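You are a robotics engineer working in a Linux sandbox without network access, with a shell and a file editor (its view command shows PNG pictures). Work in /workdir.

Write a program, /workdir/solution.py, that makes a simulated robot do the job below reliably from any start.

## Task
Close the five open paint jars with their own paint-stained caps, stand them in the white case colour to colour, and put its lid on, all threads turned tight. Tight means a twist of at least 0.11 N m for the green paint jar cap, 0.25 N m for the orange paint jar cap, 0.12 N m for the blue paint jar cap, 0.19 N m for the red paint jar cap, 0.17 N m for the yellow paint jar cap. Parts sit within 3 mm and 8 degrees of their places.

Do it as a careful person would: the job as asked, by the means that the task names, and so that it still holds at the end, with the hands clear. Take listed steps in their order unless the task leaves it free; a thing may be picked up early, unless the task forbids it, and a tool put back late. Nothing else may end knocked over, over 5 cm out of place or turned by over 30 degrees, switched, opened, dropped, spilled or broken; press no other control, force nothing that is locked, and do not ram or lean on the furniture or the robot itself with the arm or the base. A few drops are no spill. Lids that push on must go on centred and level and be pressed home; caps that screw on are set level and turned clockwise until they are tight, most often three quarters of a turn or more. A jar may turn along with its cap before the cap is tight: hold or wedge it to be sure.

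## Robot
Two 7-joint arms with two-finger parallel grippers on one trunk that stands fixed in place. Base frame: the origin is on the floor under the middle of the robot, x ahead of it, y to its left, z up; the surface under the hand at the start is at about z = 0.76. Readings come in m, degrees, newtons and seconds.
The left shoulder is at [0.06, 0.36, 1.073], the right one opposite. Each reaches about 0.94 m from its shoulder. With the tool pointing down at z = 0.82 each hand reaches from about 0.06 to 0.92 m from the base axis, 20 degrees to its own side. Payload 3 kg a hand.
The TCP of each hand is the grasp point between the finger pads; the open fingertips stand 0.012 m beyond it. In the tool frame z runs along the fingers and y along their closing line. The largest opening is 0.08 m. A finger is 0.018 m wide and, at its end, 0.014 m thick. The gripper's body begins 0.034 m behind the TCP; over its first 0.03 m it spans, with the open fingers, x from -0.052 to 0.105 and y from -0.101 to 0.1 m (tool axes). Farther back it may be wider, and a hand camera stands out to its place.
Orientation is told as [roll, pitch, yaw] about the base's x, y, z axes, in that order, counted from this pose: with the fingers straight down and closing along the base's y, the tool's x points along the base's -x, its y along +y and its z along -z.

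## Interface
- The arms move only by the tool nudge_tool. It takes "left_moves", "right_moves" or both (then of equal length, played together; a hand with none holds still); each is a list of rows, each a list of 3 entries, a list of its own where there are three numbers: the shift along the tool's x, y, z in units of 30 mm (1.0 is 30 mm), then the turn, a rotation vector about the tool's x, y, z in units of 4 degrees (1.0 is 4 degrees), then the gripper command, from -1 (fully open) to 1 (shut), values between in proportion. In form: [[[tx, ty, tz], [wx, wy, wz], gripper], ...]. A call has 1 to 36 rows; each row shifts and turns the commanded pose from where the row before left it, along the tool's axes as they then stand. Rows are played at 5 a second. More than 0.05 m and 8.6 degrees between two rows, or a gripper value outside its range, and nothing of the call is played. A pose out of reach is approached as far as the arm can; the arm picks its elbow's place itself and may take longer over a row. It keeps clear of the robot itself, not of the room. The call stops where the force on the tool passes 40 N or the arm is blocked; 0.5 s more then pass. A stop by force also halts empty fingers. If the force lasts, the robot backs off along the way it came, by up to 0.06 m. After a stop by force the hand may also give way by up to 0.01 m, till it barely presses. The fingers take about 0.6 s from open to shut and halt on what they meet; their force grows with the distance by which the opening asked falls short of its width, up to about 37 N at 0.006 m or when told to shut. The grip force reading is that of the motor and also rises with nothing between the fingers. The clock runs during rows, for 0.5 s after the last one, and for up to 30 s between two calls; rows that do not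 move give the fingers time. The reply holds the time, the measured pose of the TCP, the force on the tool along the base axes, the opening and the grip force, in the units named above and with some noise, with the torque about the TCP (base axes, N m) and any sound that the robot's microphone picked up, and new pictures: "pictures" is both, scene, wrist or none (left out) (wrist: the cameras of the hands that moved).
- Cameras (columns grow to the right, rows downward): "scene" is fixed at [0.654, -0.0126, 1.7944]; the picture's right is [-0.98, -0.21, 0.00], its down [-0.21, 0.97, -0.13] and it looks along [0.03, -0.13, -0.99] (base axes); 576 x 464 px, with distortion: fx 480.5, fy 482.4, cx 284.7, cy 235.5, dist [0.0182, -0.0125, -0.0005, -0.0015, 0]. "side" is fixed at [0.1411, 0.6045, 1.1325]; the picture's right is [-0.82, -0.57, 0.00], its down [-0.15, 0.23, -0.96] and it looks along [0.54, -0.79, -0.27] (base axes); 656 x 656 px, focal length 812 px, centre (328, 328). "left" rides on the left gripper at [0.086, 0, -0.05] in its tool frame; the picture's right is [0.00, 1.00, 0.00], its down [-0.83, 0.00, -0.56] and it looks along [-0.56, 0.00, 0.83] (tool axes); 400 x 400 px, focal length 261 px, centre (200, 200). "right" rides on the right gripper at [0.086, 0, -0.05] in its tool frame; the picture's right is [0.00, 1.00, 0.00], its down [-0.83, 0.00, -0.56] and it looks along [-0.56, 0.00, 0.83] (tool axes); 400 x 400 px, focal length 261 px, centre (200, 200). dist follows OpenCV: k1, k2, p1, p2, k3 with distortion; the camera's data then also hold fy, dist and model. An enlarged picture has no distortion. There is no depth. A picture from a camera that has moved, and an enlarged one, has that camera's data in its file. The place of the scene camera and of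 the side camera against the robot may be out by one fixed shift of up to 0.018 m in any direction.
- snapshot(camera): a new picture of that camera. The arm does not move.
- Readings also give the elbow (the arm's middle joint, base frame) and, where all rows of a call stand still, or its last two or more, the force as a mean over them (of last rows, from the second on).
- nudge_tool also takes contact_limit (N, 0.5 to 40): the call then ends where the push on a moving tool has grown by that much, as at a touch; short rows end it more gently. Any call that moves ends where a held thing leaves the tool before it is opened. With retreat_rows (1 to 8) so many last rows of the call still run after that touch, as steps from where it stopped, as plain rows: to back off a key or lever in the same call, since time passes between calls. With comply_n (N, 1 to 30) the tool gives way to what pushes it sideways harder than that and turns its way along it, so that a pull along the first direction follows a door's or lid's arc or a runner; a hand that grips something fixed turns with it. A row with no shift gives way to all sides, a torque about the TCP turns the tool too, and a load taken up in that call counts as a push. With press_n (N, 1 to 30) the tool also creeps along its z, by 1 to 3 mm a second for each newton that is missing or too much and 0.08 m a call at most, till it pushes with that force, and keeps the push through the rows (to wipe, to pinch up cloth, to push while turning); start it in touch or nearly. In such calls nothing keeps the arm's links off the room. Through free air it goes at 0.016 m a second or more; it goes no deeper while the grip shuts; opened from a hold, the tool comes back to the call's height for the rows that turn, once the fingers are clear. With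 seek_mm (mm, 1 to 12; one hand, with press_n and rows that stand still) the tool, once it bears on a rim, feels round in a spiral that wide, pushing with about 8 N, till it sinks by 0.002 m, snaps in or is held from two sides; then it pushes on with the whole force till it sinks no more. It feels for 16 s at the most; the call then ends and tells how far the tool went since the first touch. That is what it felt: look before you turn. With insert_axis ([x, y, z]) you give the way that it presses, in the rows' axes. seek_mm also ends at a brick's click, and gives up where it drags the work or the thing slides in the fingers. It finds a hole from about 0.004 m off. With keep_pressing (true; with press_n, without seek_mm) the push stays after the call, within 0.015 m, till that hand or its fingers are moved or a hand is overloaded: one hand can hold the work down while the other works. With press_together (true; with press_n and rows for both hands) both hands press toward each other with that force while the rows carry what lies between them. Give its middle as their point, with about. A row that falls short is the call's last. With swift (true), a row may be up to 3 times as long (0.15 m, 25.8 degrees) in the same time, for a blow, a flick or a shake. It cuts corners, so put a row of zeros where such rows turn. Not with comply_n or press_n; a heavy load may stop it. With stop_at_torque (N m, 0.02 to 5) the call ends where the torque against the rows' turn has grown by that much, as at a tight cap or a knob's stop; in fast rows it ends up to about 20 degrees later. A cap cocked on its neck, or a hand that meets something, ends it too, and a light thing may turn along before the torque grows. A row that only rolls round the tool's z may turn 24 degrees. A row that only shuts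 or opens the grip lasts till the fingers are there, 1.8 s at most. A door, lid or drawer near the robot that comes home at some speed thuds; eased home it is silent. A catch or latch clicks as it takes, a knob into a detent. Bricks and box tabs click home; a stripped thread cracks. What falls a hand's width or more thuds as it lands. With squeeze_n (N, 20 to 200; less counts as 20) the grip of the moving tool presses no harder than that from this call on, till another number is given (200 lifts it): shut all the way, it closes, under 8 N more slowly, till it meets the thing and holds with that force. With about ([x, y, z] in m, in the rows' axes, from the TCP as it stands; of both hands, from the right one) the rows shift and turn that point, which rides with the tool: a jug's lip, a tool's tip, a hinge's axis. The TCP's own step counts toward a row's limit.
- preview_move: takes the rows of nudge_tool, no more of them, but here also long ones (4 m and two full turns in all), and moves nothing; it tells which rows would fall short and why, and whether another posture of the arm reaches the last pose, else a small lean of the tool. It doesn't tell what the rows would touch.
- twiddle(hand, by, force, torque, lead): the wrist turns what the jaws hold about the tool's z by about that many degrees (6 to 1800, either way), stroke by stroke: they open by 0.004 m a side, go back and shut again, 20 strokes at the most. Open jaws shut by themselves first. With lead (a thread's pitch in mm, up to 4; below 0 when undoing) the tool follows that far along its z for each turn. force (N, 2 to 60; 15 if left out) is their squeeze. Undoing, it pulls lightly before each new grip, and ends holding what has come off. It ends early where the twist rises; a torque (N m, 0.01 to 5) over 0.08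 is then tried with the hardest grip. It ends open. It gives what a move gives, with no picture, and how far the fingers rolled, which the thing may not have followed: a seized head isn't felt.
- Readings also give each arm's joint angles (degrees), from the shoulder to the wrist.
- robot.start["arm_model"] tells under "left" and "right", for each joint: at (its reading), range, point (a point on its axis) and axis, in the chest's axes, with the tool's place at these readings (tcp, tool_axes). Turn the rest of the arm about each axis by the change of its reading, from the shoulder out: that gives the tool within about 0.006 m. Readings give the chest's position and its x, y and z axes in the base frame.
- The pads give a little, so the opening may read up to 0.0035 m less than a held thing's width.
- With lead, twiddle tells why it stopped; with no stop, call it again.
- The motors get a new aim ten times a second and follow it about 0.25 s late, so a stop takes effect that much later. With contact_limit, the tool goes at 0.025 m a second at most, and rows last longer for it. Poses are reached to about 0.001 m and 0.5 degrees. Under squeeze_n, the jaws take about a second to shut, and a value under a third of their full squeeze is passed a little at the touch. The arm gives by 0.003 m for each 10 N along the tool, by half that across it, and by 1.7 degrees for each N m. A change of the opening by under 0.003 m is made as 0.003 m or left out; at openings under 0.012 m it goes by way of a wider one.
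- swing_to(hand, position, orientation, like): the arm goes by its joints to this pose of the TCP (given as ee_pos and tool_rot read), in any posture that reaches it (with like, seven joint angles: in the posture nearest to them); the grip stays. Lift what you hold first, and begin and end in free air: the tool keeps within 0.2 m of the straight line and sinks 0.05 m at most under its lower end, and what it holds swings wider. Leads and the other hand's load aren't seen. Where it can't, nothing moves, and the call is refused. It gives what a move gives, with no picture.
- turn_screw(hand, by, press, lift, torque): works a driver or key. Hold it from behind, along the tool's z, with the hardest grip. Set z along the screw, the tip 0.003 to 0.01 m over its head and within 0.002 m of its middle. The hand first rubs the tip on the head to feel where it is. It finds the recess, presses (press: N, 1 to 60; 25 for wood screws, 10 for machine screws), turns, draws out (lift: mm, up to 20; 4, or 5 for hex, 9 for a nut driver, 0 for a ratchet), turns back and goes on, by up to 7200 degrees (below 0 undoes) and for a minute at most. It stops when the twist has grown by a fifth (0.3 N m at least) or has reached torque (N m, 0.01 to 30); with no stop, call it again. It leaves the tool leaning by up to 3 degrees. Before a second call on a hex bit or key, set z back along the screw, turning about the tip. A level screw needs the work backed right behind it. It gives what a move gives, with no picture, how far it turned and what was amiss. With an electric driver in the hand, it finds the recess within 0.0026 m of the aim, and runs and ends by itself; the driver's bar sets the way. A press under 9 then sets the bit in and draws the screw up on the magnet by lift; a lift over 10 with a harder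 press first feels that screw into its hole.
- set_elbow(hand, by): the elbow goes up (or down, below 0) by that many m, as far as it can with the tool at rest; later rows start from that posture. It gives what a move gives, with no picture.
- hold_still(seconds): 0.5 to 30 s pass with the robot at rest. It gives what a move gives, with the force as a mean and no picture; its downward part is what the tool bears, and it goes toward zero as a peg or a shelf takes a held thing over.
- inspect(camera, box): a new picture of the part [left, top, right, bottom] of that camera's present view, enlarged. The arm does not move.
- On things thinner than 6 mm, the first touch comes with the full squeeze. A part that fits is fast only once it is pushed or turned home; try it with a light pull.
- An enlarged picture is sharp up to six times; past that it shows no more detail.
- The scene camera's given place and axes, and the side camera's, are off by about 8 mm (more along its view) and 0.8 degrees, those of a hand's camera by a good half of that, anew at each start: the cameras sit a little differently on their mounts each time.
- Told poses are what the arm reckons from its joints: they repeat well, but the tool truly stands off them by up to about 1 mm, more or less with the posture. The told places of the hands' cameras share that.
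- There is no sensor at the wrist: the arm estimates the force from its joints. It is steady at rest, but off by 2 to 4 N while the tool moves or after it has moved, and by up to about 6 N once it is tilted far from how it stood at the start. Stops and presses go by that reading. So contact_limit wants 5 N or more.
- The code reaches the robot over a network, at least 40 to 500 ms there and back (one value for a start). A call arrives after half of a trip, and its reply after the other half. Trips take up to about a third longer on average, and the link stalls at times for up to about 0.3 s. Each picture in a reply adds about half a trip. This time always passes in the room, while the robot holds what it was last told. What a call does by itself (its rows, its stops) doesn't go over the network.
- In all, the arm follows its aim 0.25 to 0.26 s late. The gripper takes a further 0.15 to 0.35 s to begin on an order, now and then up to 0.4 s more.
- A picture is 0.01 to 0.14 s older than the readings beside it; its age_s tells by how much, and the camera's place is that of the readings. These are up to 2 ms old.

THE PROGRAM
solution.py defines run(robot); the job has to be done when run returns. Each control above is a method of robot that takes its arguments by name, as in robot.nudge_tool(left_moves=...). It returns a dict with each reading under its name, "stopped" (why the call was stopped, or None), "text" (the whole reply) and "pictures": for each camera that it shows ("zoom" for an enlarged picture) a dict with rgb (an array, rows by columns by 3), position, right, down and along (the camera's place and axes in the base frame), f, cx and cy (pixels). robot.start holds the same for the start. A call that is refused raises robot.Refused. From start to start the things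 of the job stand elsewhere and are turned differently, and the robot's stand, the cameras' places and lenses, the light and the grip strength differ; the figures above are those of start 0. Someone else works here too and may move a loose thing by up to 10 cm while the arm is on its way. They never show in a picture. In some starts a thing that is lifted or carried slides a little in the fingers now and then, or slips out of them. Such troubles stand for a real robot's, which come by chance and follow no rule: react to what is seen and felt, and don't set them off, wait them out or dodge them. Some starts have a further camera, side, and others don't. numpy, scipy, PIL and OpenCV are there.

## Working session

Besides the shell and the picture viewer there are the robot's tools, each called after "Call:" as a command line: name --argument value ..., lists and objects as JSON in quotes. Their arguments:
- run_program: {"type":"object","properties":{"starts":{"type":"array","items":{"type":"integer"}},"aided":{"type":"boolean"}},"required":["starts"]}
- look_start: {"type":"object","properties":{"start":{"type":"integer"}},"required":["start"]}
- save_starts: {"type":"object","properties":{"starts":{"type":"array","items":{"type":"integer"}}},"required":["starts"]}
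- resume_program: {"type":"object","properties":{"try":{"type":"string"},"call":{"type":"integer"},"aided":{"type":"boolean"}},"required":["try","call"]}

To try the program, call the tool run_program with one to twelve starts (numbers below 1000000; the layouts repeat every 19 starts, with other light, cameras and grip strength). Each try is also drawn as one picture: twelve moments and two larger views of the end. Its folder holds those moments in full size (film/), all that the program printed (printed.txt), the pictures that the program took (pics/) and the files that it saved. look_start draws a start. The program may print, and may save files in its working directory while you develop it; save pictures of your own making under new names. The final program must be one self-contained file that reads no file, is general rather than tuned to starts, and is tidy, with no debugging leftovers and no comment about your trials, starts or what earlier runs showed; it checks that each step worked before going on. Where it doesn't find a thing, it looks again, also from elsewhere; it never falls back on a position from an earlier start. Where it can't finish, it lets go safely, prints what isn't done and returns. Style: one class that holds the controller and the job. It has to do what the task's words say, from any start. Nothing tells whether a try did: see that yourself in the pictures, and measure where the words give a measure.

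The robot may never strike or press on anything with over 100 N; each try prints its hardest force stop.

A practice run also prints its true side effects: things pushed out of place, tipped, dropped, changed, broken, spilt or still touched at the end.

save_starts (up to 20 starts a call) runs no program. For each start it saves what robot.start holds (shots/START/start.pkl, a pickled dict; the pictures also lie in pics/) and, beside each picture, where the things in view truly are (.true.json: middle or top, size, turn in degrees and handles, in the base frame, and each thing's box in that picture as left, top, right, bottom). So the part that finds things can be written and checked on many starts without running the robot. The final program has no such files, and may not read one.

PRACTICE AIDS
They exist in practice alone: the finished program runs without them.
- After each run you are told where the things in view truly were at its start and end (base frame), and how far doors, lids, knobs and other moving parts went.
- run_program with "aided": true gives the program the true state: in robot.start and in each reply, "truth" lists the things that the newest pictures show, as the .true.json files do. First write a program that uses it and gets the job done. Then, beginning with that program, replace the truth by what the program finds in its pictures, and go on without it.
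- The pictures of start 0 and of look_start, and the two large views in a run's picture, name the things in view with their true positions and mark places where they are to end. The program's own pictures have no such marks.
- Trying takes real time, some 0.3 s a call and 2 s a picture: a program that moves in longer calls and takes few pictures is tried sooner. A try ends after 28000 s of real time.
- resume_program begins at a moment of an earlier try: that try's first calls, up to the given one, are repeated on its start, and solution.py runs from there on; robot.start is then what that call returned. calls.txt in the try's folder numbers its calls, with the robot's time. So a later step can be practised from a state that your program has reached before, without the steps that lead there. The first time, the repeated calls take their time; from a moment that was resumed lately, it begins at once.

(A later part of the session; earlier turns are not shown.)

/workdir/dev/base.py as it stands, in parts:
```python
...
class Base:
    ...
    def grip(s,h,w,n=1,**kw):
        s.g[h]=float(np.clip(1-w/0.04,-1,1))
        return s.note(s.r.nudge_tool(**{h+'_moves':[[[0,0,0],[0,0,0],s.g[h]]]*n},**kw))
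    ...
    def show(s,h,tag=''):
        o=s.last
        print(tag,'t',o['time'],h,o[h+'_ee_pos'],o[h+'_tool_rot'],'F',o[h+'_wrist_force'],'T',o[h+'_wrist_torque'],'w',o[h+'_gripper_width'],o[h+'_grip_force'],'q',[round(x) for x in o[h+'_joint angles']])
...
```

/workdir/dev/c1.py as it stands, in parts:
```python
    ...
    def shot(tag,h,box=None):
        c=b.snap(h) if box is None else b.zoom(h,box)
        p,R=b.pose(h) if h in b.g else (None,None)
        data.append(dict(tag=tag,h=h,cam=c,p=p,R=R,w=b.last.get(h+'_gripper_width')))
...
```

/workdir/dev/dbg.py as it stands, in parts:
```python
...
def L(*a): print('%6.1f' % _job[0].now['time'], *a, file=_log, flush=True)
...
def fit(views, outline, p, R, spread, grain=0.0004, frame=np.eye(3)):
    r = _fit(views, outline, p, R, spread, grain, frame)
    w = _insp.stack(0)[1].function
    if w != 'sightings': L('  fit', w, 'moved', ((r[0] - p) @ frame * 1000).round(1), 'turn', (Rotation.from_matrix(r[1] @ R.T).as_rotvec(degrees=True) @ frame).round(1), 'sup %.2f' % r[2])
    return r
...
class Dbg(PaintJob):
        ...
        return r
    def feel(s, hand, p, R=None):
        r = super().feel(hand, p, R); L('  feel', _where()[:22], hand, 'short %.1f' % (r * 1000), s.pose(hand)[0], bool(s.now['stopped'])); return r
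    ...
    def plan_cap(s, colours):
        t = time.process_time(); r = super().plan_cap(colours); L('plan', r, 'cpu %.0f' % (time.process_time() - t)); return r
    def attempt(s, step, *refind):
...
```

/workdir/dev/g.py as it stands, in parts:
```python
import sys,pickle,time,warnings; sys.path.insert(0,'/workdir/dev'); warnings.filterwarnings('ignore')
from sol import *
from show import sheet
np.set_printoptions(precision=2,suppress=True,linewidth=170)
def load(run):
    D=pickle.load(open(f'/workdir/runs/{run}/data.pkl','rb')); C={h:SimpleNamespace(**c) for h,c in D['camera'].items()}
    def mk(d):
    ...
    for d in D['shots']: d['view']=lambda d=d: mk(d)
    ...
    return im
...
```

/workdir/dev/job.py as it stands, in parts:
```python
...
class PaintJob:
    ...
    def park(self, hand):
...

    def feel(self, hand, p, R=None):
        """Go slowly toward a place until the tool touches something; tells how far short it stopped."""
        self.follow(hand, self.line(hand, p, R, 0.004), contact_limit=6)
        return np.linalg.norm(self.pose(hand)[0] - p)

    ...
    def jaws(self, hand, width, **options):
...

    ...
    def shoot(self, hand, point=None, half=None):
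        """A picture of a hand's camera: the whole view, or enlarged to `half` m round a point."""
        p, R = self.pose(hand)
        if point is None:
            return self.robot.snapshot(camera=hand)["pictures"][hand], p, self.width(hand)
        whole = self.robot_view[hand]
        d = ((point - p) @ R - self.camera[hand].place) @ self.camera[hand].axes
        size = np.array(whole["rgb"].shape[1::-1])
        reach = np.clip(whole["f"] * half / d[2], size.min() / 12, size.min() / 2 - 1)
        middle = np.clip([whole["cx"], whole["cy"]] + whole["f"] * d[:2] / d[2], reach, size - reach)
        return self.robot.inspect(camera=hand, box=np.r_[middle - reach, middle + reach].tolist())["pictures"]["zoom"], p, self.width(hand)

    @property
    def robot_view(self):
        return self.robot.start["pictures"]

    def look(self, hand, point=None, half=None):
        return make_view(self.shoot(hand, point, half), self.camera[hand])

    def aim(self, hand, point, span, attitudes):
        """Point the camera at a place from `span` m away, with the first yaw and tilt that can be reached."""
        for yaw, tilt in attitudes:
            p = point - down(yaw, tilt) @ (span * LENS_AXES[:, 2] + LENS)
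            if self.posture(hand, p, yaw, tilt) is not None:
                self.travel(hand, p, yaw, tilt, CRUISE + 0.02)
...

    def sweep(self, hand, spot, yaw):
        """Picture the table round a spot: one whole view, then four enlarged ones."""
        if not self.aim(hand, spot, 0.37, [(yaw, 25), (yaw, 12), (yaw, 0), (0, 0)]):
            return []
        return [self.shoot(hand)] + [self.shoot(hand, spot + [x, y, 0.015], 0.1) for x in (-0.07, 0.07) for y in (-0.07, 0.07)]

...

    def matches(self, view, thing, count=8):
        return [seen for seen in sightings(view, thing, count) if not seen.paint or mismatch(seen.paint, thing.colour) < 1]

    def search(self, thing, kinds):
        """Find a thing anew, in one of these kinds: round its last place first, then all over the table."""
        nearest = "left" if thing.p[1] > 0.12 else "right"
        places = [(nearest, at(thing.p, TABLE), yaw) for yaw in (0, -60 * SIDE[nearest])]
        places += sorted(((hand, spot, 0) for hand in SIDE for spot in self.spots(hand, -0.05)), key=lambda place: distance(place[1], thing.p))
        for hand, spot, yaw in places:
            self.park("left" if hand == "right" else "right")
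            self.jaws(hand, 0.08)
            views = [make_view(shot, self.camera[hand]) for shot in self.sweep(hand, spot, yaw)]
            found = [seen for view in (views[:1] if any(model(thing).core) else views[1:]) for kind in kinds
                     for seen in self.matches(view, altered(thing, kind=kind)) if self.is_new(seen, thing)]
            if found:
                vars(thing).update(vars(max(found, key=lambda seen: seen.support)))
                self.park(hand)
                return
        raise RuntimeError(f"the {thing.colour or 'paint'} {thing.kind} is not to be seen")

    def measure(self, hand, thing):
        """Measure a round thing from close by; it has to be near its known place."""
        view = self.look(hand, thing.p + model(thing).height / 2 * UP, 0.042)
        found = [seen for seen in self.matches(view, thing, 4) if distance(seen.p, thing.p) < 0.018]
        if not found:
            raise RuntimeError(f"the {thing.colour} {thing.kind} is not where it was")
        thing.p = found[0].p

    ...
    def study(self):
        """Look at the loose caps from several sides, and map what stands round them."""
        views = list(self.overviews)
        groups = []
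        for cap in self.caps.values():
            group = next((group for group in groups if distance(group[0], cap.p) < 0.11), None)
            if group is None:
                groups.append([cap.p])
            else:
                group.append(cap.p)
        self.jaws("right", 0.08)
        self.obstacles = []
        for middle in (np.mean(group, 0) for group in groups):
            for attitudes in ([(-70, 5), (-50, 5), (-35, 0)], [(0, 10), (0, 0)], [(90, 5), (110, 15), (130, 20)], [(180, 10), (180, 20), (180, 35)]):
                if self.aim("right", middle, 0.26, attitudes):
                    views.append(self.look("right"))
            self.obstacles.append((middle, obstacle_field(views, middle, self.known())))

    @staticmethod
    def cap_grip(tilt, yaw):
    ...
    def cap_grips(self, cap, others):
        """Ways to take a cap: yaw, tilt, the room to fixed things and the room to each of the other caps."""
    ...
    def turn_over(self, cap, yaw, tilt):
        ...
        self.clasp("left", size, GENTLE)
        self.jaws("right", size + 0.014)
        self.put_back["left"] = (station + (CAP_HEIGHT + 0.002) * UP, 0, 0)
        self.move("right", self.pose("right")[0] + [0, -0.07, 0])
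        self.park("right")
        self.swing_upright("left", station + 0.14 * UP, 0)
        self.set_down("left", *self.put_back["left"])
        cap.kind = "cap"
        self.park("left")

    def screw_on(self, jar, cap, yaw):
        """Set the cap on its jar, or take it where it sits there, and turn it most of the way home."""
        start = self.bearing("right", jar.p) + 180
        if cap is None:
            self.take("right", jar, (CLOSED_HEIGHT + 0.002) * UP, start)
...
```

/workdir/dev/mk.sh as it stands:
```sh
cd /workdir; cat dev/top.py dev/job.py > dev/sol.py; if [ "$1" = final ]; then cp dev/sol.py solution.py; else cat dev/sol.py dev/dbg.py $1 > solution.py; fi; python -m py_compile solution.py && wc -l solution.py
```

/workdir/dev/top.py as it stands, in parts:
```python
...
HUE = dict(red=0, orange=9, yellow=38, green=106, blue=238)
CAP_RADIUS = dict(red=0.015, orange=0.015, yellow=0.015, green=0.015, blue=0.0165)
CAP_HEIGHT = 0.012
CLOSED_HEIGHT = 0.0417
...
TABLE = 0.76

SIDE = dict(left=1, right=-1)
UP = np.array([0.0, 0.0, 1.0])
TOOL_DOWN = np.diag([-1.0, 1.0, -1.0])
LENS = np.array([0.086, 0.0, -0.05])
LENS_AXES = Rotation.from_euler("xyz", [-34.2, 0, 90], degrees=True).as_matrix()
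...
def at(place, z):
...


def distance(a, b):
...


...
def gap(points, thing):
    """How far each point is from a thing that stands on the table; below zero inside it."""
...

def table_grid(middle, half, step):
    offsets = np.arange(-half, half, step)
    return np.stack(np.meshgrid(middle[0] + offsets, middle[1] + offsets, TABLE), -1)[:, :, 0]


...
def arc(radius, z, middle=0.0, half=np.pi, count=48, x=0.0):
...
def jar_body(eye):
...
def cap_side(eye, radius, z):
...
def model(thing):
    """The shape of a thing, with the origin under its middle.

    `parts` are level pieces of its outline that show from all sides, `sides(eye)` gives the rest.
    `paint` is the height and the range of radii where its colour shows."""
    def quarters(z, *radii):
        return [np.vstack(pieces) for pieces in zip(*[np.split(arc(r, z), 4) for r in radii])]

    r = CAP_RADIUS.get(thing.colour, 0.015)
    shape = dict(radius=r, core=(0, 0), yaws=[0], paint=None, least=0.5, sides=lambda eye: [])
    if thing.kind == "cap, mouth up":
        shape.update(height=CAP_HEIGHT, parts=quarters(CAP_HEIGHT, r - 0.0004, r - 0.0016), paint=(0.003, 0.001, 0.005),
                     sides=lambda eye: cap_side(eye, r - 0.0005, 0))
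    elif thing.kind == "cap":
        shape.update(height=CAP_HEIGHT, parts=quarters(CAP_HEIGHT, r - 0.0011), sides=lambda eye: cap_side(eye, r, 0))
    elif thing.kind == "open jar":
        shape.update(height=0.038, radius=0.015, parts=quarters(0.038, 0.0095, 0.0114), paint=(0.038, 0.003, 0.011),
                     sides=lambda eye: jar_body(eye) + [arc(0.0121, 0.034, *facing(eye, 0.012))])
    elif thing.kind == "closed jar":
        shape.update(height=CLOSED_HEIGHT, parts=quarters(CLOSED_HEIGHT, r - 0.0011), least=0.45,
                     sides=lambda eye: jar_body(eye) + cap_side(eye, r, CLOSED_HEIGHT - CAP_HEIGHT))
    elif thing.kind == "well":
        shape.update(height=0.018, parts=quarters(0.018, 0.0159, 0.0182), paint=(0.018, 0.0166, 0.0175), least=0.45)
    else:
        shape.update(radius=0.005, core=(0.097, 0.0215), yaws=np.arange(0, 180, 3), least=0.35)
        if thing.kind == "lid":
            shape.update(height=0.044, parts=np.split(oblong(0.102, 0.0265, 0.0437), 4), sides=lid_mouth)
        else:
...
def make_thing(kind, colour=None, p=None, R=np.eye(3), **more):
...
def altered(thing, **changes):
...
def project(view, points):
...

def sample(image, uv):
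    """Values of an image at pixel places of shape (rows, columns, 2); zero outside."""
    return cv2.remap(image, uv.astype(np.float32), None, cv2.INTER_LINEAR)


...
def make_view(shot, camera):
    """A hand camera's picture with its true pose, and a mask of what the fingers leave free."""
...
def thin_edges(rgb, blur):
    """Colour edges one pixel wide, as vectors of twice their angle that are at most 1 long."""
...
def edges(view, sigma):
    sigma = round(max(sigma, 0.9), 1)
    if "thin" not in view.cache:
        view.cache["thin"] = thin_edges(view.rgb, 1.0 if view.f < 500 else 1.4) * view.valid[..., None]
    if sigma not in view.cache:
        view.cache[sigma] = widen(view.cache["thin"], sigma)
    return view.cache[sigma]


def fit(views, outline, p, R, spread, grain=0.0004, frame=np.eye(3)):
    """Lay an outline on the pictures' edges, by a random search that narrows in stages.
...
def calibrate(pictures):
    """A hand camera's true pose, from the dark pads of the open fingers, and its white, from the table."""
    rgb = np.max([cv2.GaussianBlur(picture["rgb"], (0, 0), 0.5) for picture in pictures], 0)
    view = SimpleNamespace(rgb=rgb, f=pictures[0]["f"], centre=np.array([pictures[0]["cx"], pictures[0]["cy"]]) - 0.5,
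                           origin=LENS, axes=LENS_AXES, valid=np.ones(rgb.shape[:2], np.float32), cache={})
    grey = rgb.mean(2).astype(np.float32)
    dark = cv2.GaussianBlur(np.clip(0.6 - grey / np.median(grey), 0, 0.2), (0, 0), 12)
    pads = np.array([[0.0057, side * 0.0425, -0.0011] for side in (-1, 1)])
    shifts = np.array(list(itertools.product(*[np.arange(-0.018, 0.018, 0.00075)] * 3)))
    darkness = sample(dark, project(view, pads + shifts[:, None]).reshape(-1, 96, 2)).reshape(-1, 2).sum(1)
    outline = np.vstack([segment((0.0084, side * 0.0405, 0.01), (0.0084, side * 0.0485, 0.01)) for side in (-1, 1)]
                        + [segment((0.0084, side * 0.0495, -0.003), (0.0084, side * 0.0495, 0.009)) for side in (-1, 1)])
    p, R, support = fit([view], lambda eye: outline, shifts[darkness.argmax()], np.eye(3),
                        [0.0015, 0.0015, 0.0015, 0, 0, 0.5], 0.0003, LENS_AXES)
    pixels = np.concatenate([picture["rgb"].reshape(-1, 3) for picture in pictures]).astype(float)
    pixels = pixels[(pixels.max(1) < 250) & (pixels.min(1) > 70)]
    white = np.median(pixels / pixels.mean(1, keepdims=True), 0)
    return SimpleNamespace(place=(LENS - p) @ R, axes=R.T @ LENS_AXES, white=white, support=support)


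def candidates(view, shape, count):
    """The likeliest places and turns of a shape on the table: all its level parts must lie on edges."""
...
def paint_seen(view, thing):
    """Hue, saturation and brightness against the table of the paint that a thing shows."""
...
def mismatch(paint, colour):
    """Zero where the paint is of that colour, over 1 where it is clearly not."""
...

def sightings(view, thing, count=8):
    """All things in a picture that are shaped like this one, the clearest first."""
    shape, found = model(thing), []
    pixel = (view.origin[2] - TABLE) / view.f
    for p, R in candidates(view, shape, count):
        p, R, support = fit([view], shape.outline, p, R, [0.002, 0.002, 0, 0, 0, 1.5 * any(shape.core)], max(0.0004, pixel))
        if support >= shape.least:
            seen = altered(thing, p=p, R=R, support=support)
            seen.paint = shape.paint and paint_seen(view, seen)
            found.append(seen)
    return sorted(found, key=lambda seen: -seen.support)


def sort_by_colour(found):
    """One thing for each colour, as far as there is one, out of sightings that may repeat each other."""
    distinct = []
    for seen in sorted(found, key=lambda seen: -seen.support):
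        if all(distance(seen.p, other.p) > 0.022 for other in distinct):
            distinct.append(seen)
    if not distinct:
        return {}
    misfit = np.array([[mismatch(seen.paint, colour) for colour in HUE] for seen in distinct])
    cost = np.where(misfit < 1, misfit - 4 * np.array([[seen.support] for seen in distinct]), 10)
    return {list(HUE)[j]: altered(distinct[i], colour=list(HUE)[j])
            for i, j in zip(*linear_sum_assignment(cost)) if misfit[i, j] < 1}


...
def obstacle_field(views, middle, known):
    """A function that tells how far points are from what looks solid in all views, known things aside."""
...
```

```bash
cd /workdir; python - <<'E'
s=open('dev/top.py').read()
def rep(a,b,n=1):
    global s
    assert s.count(a)>=1,a
    s=s.replace(a,b) if n==0 else s.replace(a,b,n)
rep('''    `paint` is the height and the range of radii where its colour shows."""''','''    `paint` is the height and the range of radii where its colour shows, `plain` whether its top is
    of one even colour, and `least` the share of its outline that has to show."""''')
rep('''paint=None, least=0.5, sides''','''paint=None, plain=None, least=0.55, sides''')
rep('''                     sides=lambda eye: cap_side(eye, r - 0.0005, 0))''','''                     plain=False, sides=lambda eye: cap_side(eye, r - 0.0005, 0))''')
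rep('''r - 0.0011), sides=lambda eye: cap_side(eye, r, 0))''','''r - 0.0011), plain=True,
                     sides=lambda eye: cap_side(eye, r, 0))''')
rep('''                     sides=lambda eye: jar_body(eye) + [arc(0.0121''','''                     plain=False, sides=lambda eye: jar_body(eye) + [arc(0.0121''')
rep('''r - 0.0011), least=0.45,''','''r - 0.0011), plain=True, least=0.45,''')
rep('''def table_grid(''','''def in_line(eye, point, z):
    """Where the line of sight through a point passes the height z above the table."""
    return eye + (point - eye) * (TABLE + z - eye[2]) / (point[2] - eye[2])


def table_grid(''')
rep('''thin_edges(view.rgb, 1.0 if view.f < 500 else 1.4)''','''thin_edges(view.rgb, 1.4 if pixel_size(view) < 0.0003 else 0.9)''')
rep('''def sample(''','''def pixel_size(view):
    return (view.origin[2] - TABLE) / view.f


def sample(''')
a=s.index('def sightings('); b=s.index('def sort_by_colour(')
s=s[:a]+'''def is_plain(view, thing):
    """Whether the top of a round thing is of one even colour, as a cap's is and a mouth is not."""
    shape = model(thing)
    points = thing.p + np.vstack([arc(share * shape.radius, shape.height)[:, :3] for share in np.linspace(0.2, 0.8, 6)])
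    shades = np.log(sample(view.rgb, project(view, points)[None])[0] + 25.0)
    return np.percentile(np.linalg.norm(shades - np.median(shades, 0), axis=1), 80) < 0.24


def match(view, guesses, leeway=0.0):
    """Those of the guessed things whose outline, top and paint show in a picture, the clearest first."""
    found = []
    for thing in guesses:
        shape = model(thing)
        p, R, support = fit([view], shape.outline, thing.p, thing.R, [0.002, 0.002, 0, 0, 0, 1.5 * any(shape.core)],
                            max(0.0004, 1.3 * pixel_size(view)))
        seen = altered(thing, p=p, R=R, support=support, eye=view.origin)
        seen.paint = shape.paint and paint_seen(view, seen)
        if (support >= shape.least - leeway and shape.plain in (None, is_plain(view, seen))
                and (not seen.paint or min(mismatch(seen.paint, colour) for colour in HUE) < 1)):
            found.append(seen)
    return sorted(found, key=lambda seen: -seen.support)


def sightings(view, thing, count, leeway=0.0):
    """The things in a picture that are shaped like this one."""
    return match(view, [altered(thing, p=p, R=R) for p, R in candidates(view, model(thing), count)], leeway)


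def identify(view, top):
    """The jar or cap, if any, whose top shows at this point. Red and blue stand for the two sizes of cap."""
    things = [make_thing("open jar")] + [make_thing(kind, size) for kind in ("cap, mouth up", "cap", "closed jar") for size in SIZES]
    return match(view, [altered(thing, p=at(in_line(view.origin, top, model(thing).height), TABLE)) for thing in things])[:1]


'''+s[b:]
rep('''CAP_HEIGHT = 0.012''','''SIZES = ("red", "blue")  # one colour for each size of cap
CAP_HEIGHT = 0.012''')
rep(''' Red and blue stand for the two sizes of cap.''','')
rep('''origin=LENS, axes=LENS_AXES, valid=np.ones(rgb.shape[:2], np.float32), cache={})''','''origin=LENS, axes=LENS_AXES, valid=np.ones(rgb.shape[:2], np.float32), cache={"thin": thin_edges(rgb, 1.0)})''')
open('dev/top.py','w').write(s)

s=open('dev/job.py').read()
a=s.index('    def sweep(self'); b=s.index('    def measure(self')
s=s[:a]+'''    def overlook(self, hand, spot, yaw):
        """Bring a hand's camera high above a spot, with the other arm out of the way."""
        self.park(OTHER[hand])
        if self.grip[hand] > -1:
            self.jaws(hand, 0.08)
        return self.aim(hand, spot, 0.37, [(yaw, 25), (yaw, 12), (yaw, 0), (0, 0)])

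    @staticmethod
    def spots(hand, shift):
        """Middles of the squares that cover a hand's share of the table."""
        squares = [(0.8, 0.22), (0.52, 0.22)] if hand == "left" else [(0.52, -0.34), (0.8, -0.34), (0.8, -0.06), (0.52, -0.06)]
        return [np.array([x + shift, y + shift, TABLE]) for x, y in squares]

    def known(self, *but):
        things = [*self.jars.values(), *self.caps.values(), self.case, self.lid]
        return [thing for thing in things if thing is not None and not any(thing is other for other in but)]

    def is_new(self, seen, sought=None):
        """Whether a sighting is none of the other things that are known, nor hidden by one."""
        height = model(seen).height
        points = np.array([seen.p] + [in_line(seen.eye, seen.p + height * UP, z) for z in np.linspace(height, 0.046, 6)])
        return all(gap(points, other).min() > 0.003 for other in self.known(sought))

    def scan(self, hand, spot, things, sought=None):
        """New jars and caps round a spot: whatever looks like one of these things is enlarged and told apart."""
        tiles = [self.look(hand, spot + [x, y, 0.015], 0.1) for x in (-0.07, 0.07) for y in (-0.07, 0.07)]
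        hints = [seen for tile in tiles for thing in things for seen in sightings(tile, thing, 8, 0.15) if self.is_new(seen, sought)]
        tops, found = [], []
        for hint in sorted(hints, key=lambda hint: -hint.support):
            top = in_line(hint.eye, hint.p + model(hint).height * UP, 0.025)
            if all(distance(top, other) > 0.012 for other in tops):
                tops.append(top)
                found += identify(self.look(hand, top, 0.04), top)
        return [seen for seen in found if self.is_new(seen, sought)]

    def take_stock(self, found):
        """Settle which of the sightings are the parts of the job; tells whether all are among them."""
        def new(kind):
            return [seen for seen in found if seen.kind == kind and self.is_new(seen)]

        self.jars, self.caps, self.case, self.lid = {}, {}, None, None
        self.case = max(new("case"), key=lambda seen: seen.support, default=None)
        self.jars = sort_by_colour(new("open jar"))
        self.caps = sort_by_colour(new("cap, mouth up"))
        self.lid = max(new("lid"), key=lambda seen: seen.support, default=None)
        return len(self.known()) == 2 * len(HUE) + 2 and min(self.case.support, self.lid.support) > 0.55

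    def survey(self):
        """Gauge the cameras and find all parts; while some are missing, look again from other places."""
        pictures = {hand: [self.robot.start["pictures"][hand]] for hand in SIDE}
        things = [make_thing("open jar")] + [make_thing("cap, mouth up", size) for size in SIZES]
        found = []
        for shift, yaw in ((0, 0), (0.06, 30), (-0.07, -30)):
            for hand in ("left", "right"):
                shots = [self.shoot(hand) for spot in self.spots(hand, shift) if self.overlook(hand, spot, yaw)]
                pictures[hand] += [shot[0] for shot in shots]
                self.camera[hand] = max(self.camera[hand], calibrate(pictures[hand]), key=lambda camera: camera.support)
                for view in (make_view(shot, self.camera[hand]) for shot in shots):
                    self.overviews.append(view)
                    found += sightings(view, make_thing("case", filled={}), 1) + sightings(view, make_thing("lid"), 3)
            for hand in ("right", "left"):
                for spot in self.spots(hand, shift)[::-1]:
                    self.take_stock(found)
                    if self.overlook(hand, spot, yaw):
                        found += self.scan(hand, spot, things)
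                if self.take_stock(found) and min(camera.support for camera in self.camera.values()) > 0.6:
                    return

    def search(self, thing, kinds):
        """Find a thing anew, as one of these kinds: round its last place first, then all over the table."""
        nearest = "left" if thing.p[1] > 0.12 else "right"
        places = [(nearest, at(thing.p, TABLE), yaw) for yaw in (0, -60 * SIDE[nearest])]
        places += sorted(((hand, spot, 0) for hand in SIDE for spot in self.spots(hand, -0.05)),
                         key=lambda place: distance(place[1], thing.p))
        for hand, spot, yaw in places:
            if not self.overlook(hand, spot, yaw):
                continue
            if thing.colour is None:
                found = [seen for seen in sightings(self.look(hand), thing, 3, -0.15) if self.is_new(seen, thing)]
            else:
                found = [seen for seen in self.scan(hand, spot, [altered(thing, kind=kind) for kind in kinds], thing)
                         if seen.kind in kinds and could_be(seen, thing.colour)]
            if found:
                seen = max(found, key=lambda seen: seen.support)
                thing.kind, thing.p, thing.R = seen.kind, seen.p, seen.R
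                self.park(hand)
                return
        raise RuntimeError(f"the {thing.colour or 'paint'} {thing.kind} is not to be seen")

'''+s[b:]
rep('''found = [seen for seen in self.matches(view, thing, 4) if distance(seen.p, thing.p) < 0.018]''','''found = [seen for seen in sightings(view, thing, 4) if could_be(seen, thing.colour) and distance(seen.p, thing.p) < 0.018]''')
rep('''        whole = self.robot_view[hand]''','''        whole = self.robot.start["pictures"][hand]''')
rep('''    @property
    def robot_view(self):
        return self.robot.start["pictures"]

''','')
rep('''self.park("left" if hand == "right" else "right")''','self.park(OTHER[hand])',0)
rep('''        self.jaws("right", 0.08)
        self.obstacles = []
        for middle in (np.mean(group, 0) for group in groups):
''','''        self.park("left")
        self.jaws("right", 0.08)
        self.obstacles = []
        for group in groups:
            middle, views = np.mean([cap.p for cap in group], 0), []
''')
rep('''                    views.append(self.look("right"))
            self.obstacles.append((middle, obstacle_field(views, middle, self.known())))''','''                    views.append(self.look("right"))
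            for cap in group if views else []:
                cap.p = fit(views, model(cap).outline, cap.p, np.eye(3), [0.003, 0.003, 0, 0, 0, 0], 0.001)[0]
            self.obstacles.append((middle, obstacle_field(self.overviews + views, middle, self.known())))''')
rep('''        views = list(self.overviews)
        groups = []''','''        groups = []''')
rep('distance(group[0], cap.p) < 0.11','distance(group[0].p, cap.p) < 0.11')
rep('groups.append([cap.p])','groups.append([cap])'); rep('group.append(cap.p)','group.append(cap)')
open('dev/job.py','w').write(s)
s=open('dev/top.py').read()
rep('''SIDE = dict(left=1, right=-1)
''','''SIDE = dict(left=1, right=-1)
OTHER = dict(left="right", right="left")
''')
rep('''def is_plain(''','''def could_be(seen, colour):
    """Whether a sighting has the paint of that colour or, where no paint shows, the size of its cap."""
    return mismatch(seen.paint, colour) < 1 if seen.paint else CAP_RADIUS[seen.colour] == CAP_RADIUS[colour]


def is_plain(''')
open('dev/top.py','w').write(s)
s=open('dev/dbg.py').read()
a=s.index('    def matches('); b=s.index('    def feel(')
s=s[:a]+'''    def scan(s, hand, spot, things, sought=None):
        n = s.robot.n; r = super().scan(hand, spot, things, sought)
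        L('  scan', hand, spot[:2], 'zooms', s.robot.n - n - 4, [(x.kind[:8], x.p[:2].round(3).tolist(), round(x.support, 2), x.paint and round(x.paint[0])) for x in r])
        return r
'''+s[b:]
rep("if w != 'sightings'","if w != 'match'")
rep("L('plan', r, 'cpu %.0f' % (time.process_time() - t))","L('plan', r, 'cpu %.0f' % (time.process_time() - t), [(c, k.kind[-2:], k.p[:2].round(3).tolist()) for c, k in s.caps.items()])")
rep("def feel(s, hand, p, R=None):","""def cap_grips(s, cap, others):
        r = super().cap_grips(cap, others)
        if r: L('  grips', cap.colour, len(r), 'fixed %.1f all %.1f' % (1000 * max(g[2] for g in r), 1000 * max(min([g[2], *g[3].values()]) for g in r)))
        return r
    def feel(s, hand, p, R=None):""")
open('dev/dbg.py','w').write(s)
E
sh dev/mk.sh; cd dev; cat > u5.py <<'E'
from g import *
for run in('014_start4','014_start3','014_start9'):
    A=load(run); D=[d for d in A if 'survey' in d['tag']][:30]; T=D[-1]['T']; t=time.time()
    f=[]; L=[]
    for d in D:
        v=d['view']()
        if v.f<400: L+=[(x.kind,x.p[:2].round(3).tolist(),round(x.support,2)) for th,n in((make_thing('case',filled={}),1),(make_thing('lid'),3)) for x in sightings(v,th,n)]; continue
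        for th in [make_thing("open jar")] + [make_thing("cap, mouth up", size) for size in SIZES]: f+=sightings(v,th,8,0.15)
    print(run,time.time()-t,L)
    N=[c+s for c in HUE for s in(' paint jar',' paint jar cap')]
    print({n:round(max([x.support for x in f if distance(x.p,T[n]['centre'])<0.008 and ('cap' in n)==('cap' in x.kind)]+[0]),2) for n in N})
    print('other',[(x.kind[:3],x.p[:2].round(2).tolist(),round(x.support,2)) for x in f if min(distance(x.p,T[n]['centre']) for n in N)>0.025 and distance(x.p,T['paint case']['centre'])>0.09])
    S=[d['view']() for d in A if 'study' in d['tag']][:4]
    for c in HUE:
        P=at(T[c+' paint jar cap']['centre'],TABLE); p,_,s=fit(S,model(make_thing('cap, mouth up',c)).outline,P+[0.003,-0.002,0],np.eye(3),[.003,.003,0,0,0,0],0.001); print(c,((p-P)*1000)[:2],round(s,2),end='; ')
    print()
E
python u5.py
```

```text
1306 solution.py
014_start4 22.204947471618652 [('lid', [0.571, 0.11], 0.74), ('lid', [0.693, 0.324], 0.51), ('lid', [0.762, 0.411], 0.38), ('case', [0.551, -0.157], 0.84), ('lid', [0.55, -0.161], 0.49), ('case', [0.55, -0.156], 0.9), ('lid', [0.564, 0.108], 0.6), ('lid', [0.545, -0.139], 0.35), ('lid', [0.833, -0.075], 0.36)]
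{'red paint jar': 0.65, 'red paint jar cap': 0.7, 'orange paint jar': 0.64, 'orange paint jar cap': 0.65, 'yellow paint jar': 0.67, 'yellow paint jar cap': 0.64, 'green paint jar': 0.59, 'green paint jar cap': 0.71, 'blue paint jar': 0.63, 'blue paint jar cap': 0.61}
other [('cap', [0.81, -0.41], 0.42), ('cap', [0.8, -0.41], 0.4)]
red [1.16 0.69] 0.46; orange [0.06 0.  ] 0.53; yellow [0.63 0.07] 0.39; green [0.59 1.69] 0.55; blue [-0.52  1.4 ] 0.47; 
014_start3 20.236363887786865 [('case', [0.465, -0.034], 0.72), ('lid', [0.456, 0.206], 0.73), ('case', [0.473, -0.033], 0.88), ('lid', [0.475, -0.023], 0.43), ('lid', [0.803, -0.052], 0.36), ('lid', [0.799, -0.102], 0.36)]
{'red paint jar': 0.56, 'red paint jar cap': 0.65, 'orange paint jar': 0.54, 'orange paint jar cap': 0.6, 'yellow paint jar': 0.54, 'yellow paint jar cap': 0.69, 'green paint jar': 0.65, 'green paint jar cap': 0.63, 'blue paint jar': 0.6, 'blue paint jar cap': 0.67}
other []
red [ 1.24 -0.73] 0.42; orange [ 1.85 -1.47] 0.39; yellow [ 3.58 -1.65] 0.27; green [1.31 0.07] 0.5; blue [ 0.96 -0.02] 0.5; 
014_start9 23.92529559135437 [('lid', [0.553, 0.027], 0.56), ('case', [0.573, -0.21], 0.88), ('case', [0.574, -0.209], 0.88), ('lid', [0.555, 0.013], 0.8), ('lid', [0.743, -0.095], 0.38), ('lid', [0.561, -0.196], 0.37), ('lid', [0.834, -0.296], 0.36)]
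{'red paint jar': 0.62, 'red paint jar cap': 0.73, 'orange paint jar': 0.66, 'orange paint jar cap': 0.68, 'yellow paint jar': 0.62, 'yellow paint jar cap': 0.65, 'green paint jar': 0.68, 'green paint jar cap': 0.7, 'blue paint jar': 0.65, 'blue paint jar cap': 0.64}
other []
red [ 0.61 -0.34] 0.57; orange [ 0.4  -1.44] 0.58; yellow [ 0.29 -0.94] 0.45; green [ 0.27 -0.17] 0.7; blue [0.11 0.05] 0.7; 
```

```bash
cd /workdir; python - <<'E'
s=open('dev/job.py').read()
def rep(a,b):
    global s
    assert s.count(a)==1,a
    s=s.replace(a,b)
rep('middle, views = np.mean([cap.p for cap in group], 0), []','middle, views, zooms = np.mean([cap.p for cap in group], 0), [], []')
rep('''                    views.append(self.look("right"))
''','''                    views.append(self.look("right"))
                    zooms.append(self.look("right", middle, 0.075))
''')
rep('fit(views, model(cap).outline, cap.p, np.eye(3), [0.003, 0.003, 0, 0, 0, 0], 0.001)','fit(zooms, model(cap).outline, cap.p, np.eye(3), [0.003, 0.003, 0, 0, 0, 0], 0.0007)')
open('dev/job.py','w').write(s)
E
sh dev/mk.sh
```

```text
1307 solution.py
```

Call:
run_program --starts '[39,41,42,47,50]' --aided true

```text
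start 39: the program ran to its end; ended at 1038 s after 551 calls; force stops 0; side effects: none; picture: runs/020_start39/film.png
truly, at the start (base frame, m): paint case middle [0.456, -0.066, 0.769], turned -90.0 degrees; red paint jar middle [0.565, -0.036, 0.779], turned -90.0 degrees; orange paint jar middle [0.565, -0.172, 0.779], turned -90.0 degrees; yellow paint jar middle [0.565, 0.032, 0.779], turned -90.0 degrees; green paint jar middle [0.565, 0.1, 0.779], turned -90.0 degrees; blue paint jar middle [0.567, -0.097, 0.779], turned -89.0 degrees; paint case lid middle [0.469, 0.17, 0.782], turned -93.0 degrees; red paint jar cap middle [0.758, -0.302, 0.766], turned -90.0 degrees; orange paint jar cap middle [0.784, -0.252, 0.766], turned -90.0 degrees; yellow paint jar cap middle [0.758, -0.235, 0.766], turned -90.0 degrees; green paint jar cap middle [0.788, -0.283, 0.766], turned -90.0 degrees; blue paint jar cap middle [0.819, -0.252, 0.766], turned -89.0 degrees; glue gun trigger middle [0.601, -0.332, 0.78], slid to -0.0 (shut 0.0, open 0.014); glue gun middle [0.616, -0.316, 0.782], turned 7.0 degrees; glue gun stand middle [0.68, -0.335, 0.79], turned to 0.0 degrees (shut 0.0, open 80.0); clay saucer middle [0.701, -0.356, 0.767], turned -90.0 degrees
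truly, at the end (base frame, m): paint case middle [0.455, -0.067, 0.769], turned -90.0 degrees; red paint jar middle [0.455, 0.008, 0.783], turned 38.0 degrees; orange paint jar middle [0.456, -0.029, 0.783], turned 94.0 degrees; yellow paint jar middle [0.456, -0.068, 0.783], turned 39.0 degrees; green paint jar middle [0.455, -0.105, 0.783], turned 41.0 degrees; blue paint jar middle [0.455, -0.144, 0.783], turned 58.0 degrees; paint case lid middle [0.456, -0.068, 0.788], turned -90.0 degrees; red paint jar cap middle [0.455, 0.008, 0.799], turned -94.0 degrees; orange paint jar cap middle [0.456, -0.029, 0.799], turned -65.0 degrees; yellow paint jar cap middle [0.456, -0.068, 0.799], turned -34.0 degrees; green paint jar cap middle [0.455, -0.105, 0.799], turned -70.0 degrees; blue paint jar cap middle [0.455, -0.144, 0.799], turned -6.0 degrees; sponge middle [0.51, 0.34, 0.776]; glue gun middle [0.616, -0.316, 0.782], turned 7.0 degrees; glue gun trigger middle [0.601, -0.332, 0.78], slid to -0.0 (shut 0.0, open 0.014); sanding block middle [0.515, 0.52, 0.775], turned -96.0 degrees
truly, parts that move: glue gun trigger slides from 0 (shut) to 14 (open) mm: -0 at the start, -0 to -0 on the way, -0 at the end; glue gun stand turns from 0 (shut) to 80 (open) degrees: 0 at the start, 0 to 0 on the way, 0 at the end; rear axle turns from 0 (shut) to 360 (open) degrees: 0 at the start, 0 to 0 on the way, 0 at the end; steel box lid turns from 0 (shut) to 105 (open) degrees: -0 at the start, -0 to -0 on the way, -0 at the end
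Done: the jars are closed tight, in the case and under the lid.

start 41: the program ran to its end; ended at 1541 s after 924 calls; force stops 0; side effects: none; picture: runs/020_start41/film.png
truly, at the start (base frame, m): paint case middle [0.47, -0.033, 0.769], turned -83.0 degrees; red paint jar middle [0.565, 0.014, 0.779], turned -90.0 degrees; orange paint jar middle [0.565, -0.122, 0.779], turned -90.0 degrees; yellow paint jar middle [0.565, 0.082, 0.779], turned -90.0 degrees; green paint jar middle [0.565, 0.15, 0.779], turned -90.0 degrees; blue paint jar middle [0.567, -0.074, 0.779], turned -84.0 degrees; paint case lid middle [0.46, 0.206, 0.782], turned -61.0 degrees; red paint jar cap middle [0.758, -0.252, 0.766], turned -90.0 degrees; orange paint jar cap middle [0.784, -0.202, 0.766], turned -90.0 degrees; yellow paint jar cap middle [0.758, -0.185, 0.766], turned -90.0 degrees; green paint jar cap middle [0.788, -0.233, 0.766], turned -90.0 degrees; blue paint jar cap middle [0.833, -0.206, 0.766], turned -84.0 degrees; glue gun stand middle [0.68, -0.285, 0.79], turned to 0.0 degrees (shut 0.0, open 80.0); glue gun trigger middle [0.601, -0.282, 0.78], slid to -0.0 (shut 0.0, open 0.014); glue gun middle [0.616, -0.266, 0.782], turned 7.0 degrees; clay saucer middle [0.701, -0.306, 0.767], turned -90.0 degrees
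truly, at the end (base frame, m): paint case middle [0.47, -0.032, 0.769], turned -83.0 degrees; red paint jar middle [0.565, 0.014, 0.779], turned -90.0 degrees; orange paint jar middle [0.565, -0.122, 0.779], turned -90.0 degrees; yellow paint jar middle [0.565, 0.081, 0.779], turned -90.0 degrees; green paint jar middle [0.474, -0.069, 0.783], turned 108.0 degrees; blue paint jar middle [0.479, -0.107, 0.783], turned 65.0 degrees; paint case lid middle [0.46, 0.206, 0.782], turned -61.0 degrees; red paint jar cap middle [0.374, 0.045, 0.766], turned 78.0 degrees; orange paint jar cap middle [0.331, 0.016, 0.766], turned 132.0 degrees; yellow paint jar cap middle [0.377, -0.032, 0.766], turned -60.0 degrees; green paint jar cap middle [0.474, -0.069, 0.799], turned 13.0 degrees; blue paint jar cap middle [0.479, -0.107, 0.799], turned -28.0 degrees; sponge middle [0.51, 0.39, 0.776]; glue gun middle [0.616, -0.266, 0.782], turned 7.0 degrees; rear axle middle [0.558, -0.477, 0.772], turned to 0.0 degrees (shut 0.0, open 360.0); glue gun trigger middle [0.601, -0.282, 0.78], slid to -0.0 (shut 0.0, open 0.014)
truly, parts that move: glue gun stand turns from 0 (shut) to 80 (open) degrees: 0 at the start, 0 to 0 on the way, 0 at the end; glue gun trigger slides from 0 (shut) to 14 (open) mm: -0 at the start, -0 to -0 on the way, -0 at the end; rear axle turns from 0 (shut) to 360 (open) degrees: 0 at the start, 0 to 0 on the way, 0 at the end; steel box lid turns from 0 (shut) to 105 (open) degrees: -0 at the start, -0 to -0 on the way, -0 at the end
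189 s: the yellow cap did not go onto its jar
298 s: the yellow cap did not go onto its jar
364 s: the yellow cap did not go onto its jar
431 s: the yellow cap did not go onto its jar
550 s: the red cap did not go onto its jar
620 s: the red cap did not go onto its jar
735 s: the red cap did not go onto its jar
809 s: the red cap did not go onto its jar
868 s: the right arm finds no way to its next posture
992 s: the orange cap did not go onto its jar
1060 s: the orange cap did not go onto its jar
1130 s: the orange cap did not go onto its jar
1237 s: the fingers met something beside the green cap
Not done: the red jar is not closed tight; the orange jar is not closed tight; the yellow jar is not closed tight; the red jar is not in the case; the orange jar is not in the case; the yellow jar is not in the case; the lid is not on.

start 42: the program ran to its end; ended at 1064 s after 643 calls; force stops 0; side effects: none; picture: runs/020_start42/film.png
truly, at the start (base frame, m): paint case middle [0.553, -0.157, 0.769], turned 85.0 degrees; red paint jar middle [0.665, -0.086, 0.779], turned -90.0 degrees; orange paint jar middle [0.665, -0.222, 0.779], turned -90.0 degrees; yellow paint jar middle [0.665, -0.018, 0.779], turned -90.0 degrees; green paint jar middle [0.665, 0.05, 0.779], turned -90.0 degrees; blue paint jar middle [0.665, -0.154, 0.779], turned -90.0 degrees; paint case lid middle [0.57, 0.113, 0.782], turned -112.0 degrees; red paint jar cap middle [0.858, -0.352, 0.766], turned -90.0 degrees; orange paint jar cap middle [0.884, -0.302, 0.766], turned -90.0 degrees; yellow paint jar cap middle [0.858, -0.285, 0.766], turned -90.0 degrees; green paint jar cap middle [0.888, -0.333, 0.766], turned -90.0 degrees; blue paint jar cap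 middle [0.915, -0.314, 0.766], turned -90.0 degrees; sponge middle [0.61, 0.29, 0.776]; wooden plaque middle [0.73, 0.295, 0.766], turned -86.0 degrees; glue gun trigger middle [0.701, -0.382, 0.78], slid to -0.0 (shut 0.0, open 0.014); glue gun middle [0.717, -0.366, 0.782], turned 7.0 degrees
truly, at the end (base frame, m): paint case middle [0.553, -0.157, 0.769], turned 85.0 degrees; red paint jar middle [0.665, -0.086, 0.779], turned -90.0 degrees; orange paint jar middle [0.549, -0.194, 0.783], turned 56.0 degrees; yellow paint jar middle [0.553, -0.156, 0.783], turned 37.0 degrees; green paint jar middle [0.556, -0.12, 0.783], turned 50.0 degrees; blue paint jar middle [0.56, -0.082, 0.783], turned 65.0 degrees; paint case lid middle [0.57, 0.113, 0.782], turned -112.0 degrees; red paint jar cap middle [0.858, -0.352, 0.766], turned -90.0 degrees; orange paint jar cap middle [0.549, -0.194, 0.799], turned -36.0 degrees; yellow paint jar cap middle [0.553, -0.156, 0.799], turned -39.0 degrees; green paint jar cap middle [0.556, -0.12, 0.799], turned -111.0 degrees; blue paint jar cap middle [0.56, -0.082, 0.799], turned -20.0 degrees; sponge middle [0.61, 0.29, 0.776]; sanding block middle [0.615, 0.47, 0.775], turned -96.0 degrees; glue gun middle [0.717, -0.366, 0.782], turned 7.0 degrees; glue gun trigger middle [0.701, -0.382, 0.78], slid to -0.0 (shut 0.0, open 0.014)
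truly, parts that move: glue gun trigger slides from 0 (shut) to 14 (open) mm: -0 at the start, -0 to -0 on the way, -0 at the end; glue gun stand turns from 0 (shut) to 80 (open) degrees: 0 at the start, 0 to 0 on the way, 0 at the end; steel box lid turns from 0 (shut) to 105 (open) degrees: -0 at the start, -0 to -0 on the way, -0 at the end; rear axle turns from 0 (shut) to 360 (open) degrees: 0 at the start, 0 to 0 on the way, 0 at the end
224 s: the fingers met something beside the red cap, mouth up
282 s: the fingers met something beside the red cap, mouth up
330 s: the fingers met something beside the red cap, mouth up
408 s: the red open jar is not to be seen
421 s: the fingers met something beside the red cap, mouth up
733 s: the green cap, mouth up is not where it was
Not done: the red jar is not closed tight; the red jar is not in the case; the lid is not on.

start 47: the program ran to its end; ended at 905 s after 685 calls; force stops 0; side effects: none; picture: runs/020_start47/film.png
truly, at the start (base frame, m): paint case middle [0.573, -0.211, 0.769], turned -111.0 degrees; red paint jar middle [0.665, -0.136, 0.779], turned -90.0 degrees; orange paint jar middle [0.665, -0.272, 0.779], turned -90.0 degrees; yellow paint jar middle [0.665, -0.068, 0.779], turned -90.0 degrees; green paint jar middle [0.665, 0.0, 0.779], turned -90.0 degrees; blue paint jar middle [0.666, -0.207, 0.779], turned -87.0 degrees; paint case lid middle [0.554, 0.012, 0.782], turned -90.0 degrees; red paint jar cap middle [0.858, -0.402, 0.766], turned -90.0 degrees; orange paint jar cap middle [0.884, -0.352, 0.766], turned -90.0 degrees; yellow paint jar cap middle [0.858, -0.335, 0.766], turned -90.0 degrees; green paint jar cap middle [0.888, -0.383, 0.766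], turned -90.0 degrees; blue paint jar cap middle [0.924, -0.352, 0.766], turned -87.0 degrees; sponge middle [0.61, 0.24, 0.776]; wooden plaque middle [0.73, 0.245, 0.766], turned -86.0 degrees; mixing cup middle [0.86, 0.19, 0.776], turned -90.0 degrees; mixing cup middle [0.855, 0.265, 0.776], turned -90.0 degrees
truly, at the end (base frame, m): 
truly, parts that move: glue gun trigger slides from 0 (shut) to 14 (open) mm: -0 at the start, -0 to -0 on the way, -0 at the end; glue gun stand turns from 0 (shut) to 80 (open) degrees: 0 at the start, 0 to 0 on the way, 0 at the end; steel box lid turns from 0 (shut) to 105 (open) degrees: -0 at the start, -0 to -0 on the way, -0 at the end
72 s: the fingers met something beside the red cap, mouth up
118 s: the fingers met something beside the red cap, mouth up
162 s: the fingers met something beside the red cap, mouth up
213 s: the red open jar is not to be seen
224 s: the fingers met something beside the red cap, mouth up
283 s: the red open jar is not to be seen
294 s: the fingers met something beside the orange cap, mouth up
335 s: the fingers met something beside the orange cap, mouth up
374 s: the fingers met something beside the orange cap, mouth up
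417 s: the fingers met something beside the orange cap, mouth up
455 s: the fingers met something beside the yellow cap, mouth up
608 s: the fingers met something beside the green cap, mouth up
644 s: the fingers met something beside the green cap, mouth up
680 s: the fingers met something beside the green cap, mouth up
715 s: the fingers met something beside the green cap, mouth up
Not done: the red jar is not closed tight; the orange jar is not closed tight; the green jar is not closed tight; the red jar is not in the case; the orange jar is not in the case; the green jar is not in the case; the lid is not on.

start 50: the program ran to its end; ended at 1320 s after 732 calls; force stops 0; side effects: none; picture: runs/020_start50/film.png
truly, at the start (base frame, m): paint case middle [0.453, -0.094, 0.769], turned -107.0 degrees; red paint jar middle [0.565, -0.036, 0.779], turned -90.0 degrees; orange paint jar middle [0.565, -0.172, 0.779], turned -90.0 degrees; yellow paint jar middle [0.565, 0.032, 0.779], turned -90.0 degrees; green paint jar middle [0.565, 0.1, 0.779], turned -90.0 degrees; blue paint jar middle [0.565, -0.104, 0.779], turned -90.0 degrees; paint case lid middle [0.451, 0.139, 0.782], turned -75.0 degrees; red paint jar cap middle [0.758, -0.302, 0.766], turned -90.0 degrees; orange paint jar cap middle [0.784, -0.252, 0.766], turned -90.0 degrees; yellow paint jar cap middle [0.758, -0.235, 0.766], turned -90.0 degrees; green paint jar cap middle [0.788, -0.283, 0.766], turned -90.0 degrees; blue paint jar cap middle [0.815, -0.264, 0.766], turned -90.0 degrees; glue gun trigger middle [0.601, -0.332, 0.78], slid to -0.0 (shut 0.0, open 0.014); glue gun middle [0.617, -0.316, 0.782], turned 7.0 degrees; glue gun stand middle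 [0.68, -0.335, 0.79], turned to 0.0 degrees (shut 0.0, open 80.0); sponge middle [0.51, 0.34, 0.776]
truly, at the end (base frame, m): paint case middle [0.452, -0.094, 0.769], turned -107.0 degrees; red paint jar middle [0.475, -0.021, 0.783], turned 22.0 degrees; orange paint jar middle [0.463, -0.058, 0.783], turned 53.0 degrees; yellow paint jar middle [0.452, -0.094, 0.783], turned 44.0 degrees; green paint jar middle [0.441, -0.131, 0.783], turned 44.0 degrees; blue paint jar middle [0.43, -0.167, 0.783], turned 24.0 degrees; paint case lid middle [0.453, -0.094, 0.788], turned -107.0 degrees; red paint jar cap middle [0.475, -0.021, 0.799], turned -52.0 degrees; orange paint jar cap middle [0.463, -0.058, 0.799], turned -106.0 degrees; yellow paint jar cap middle [0.452, -0.094, 0.799], turned -38.0 degrees; green paint jar cap middle [0.441, -0.131, 0.799], turned -82.0 degrees; blue paint jar cap middle [0.43, -0.167, 0.799], turned -38.0 degrees; sponge middle [0.51, 0.34, 0.776]; glue gun middle [0.617, -0.316, 0.782], turned 7.0 degrees; glue gun trigger middle [0.601, -0.332, 0.78], slid to -0.0 (shut 0.0, open 0.014); sanding block middle [0.515, 0.52, 0.775], turned -96.0 degrees
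truly, parts that move: glue gun trigger slides from 0 (shut) to 14 (open) mm: -0 at the start, -0 to -0 on the way, -0 at the end; glue gun stand turns from 0 (shut) to 80 (open) degrees: 0 at the start, 0 to 0 on the way, 0 at the end; rear axle turns from 0 (shut) to 360 (open) degrees: 0 at the start, 0 to 0 on the way, 0 at the end; steel box lid turns from 0 (shut) to 105 (open) degrees: -0 at the start, -0 to -0 on the way, -0 at the end
125 s: the fingers met something beside the red cap, mouth up
175 s: the fingers met something beside the red cap, mouth up
242 s: the red open jar is not to be seen
327 s: the red cap did not go onto its jar
406 s: the red open jar is not to be seen
1240 s: the case is not where it was
Done: the jars are closed tight, in the case and under the lid.
```

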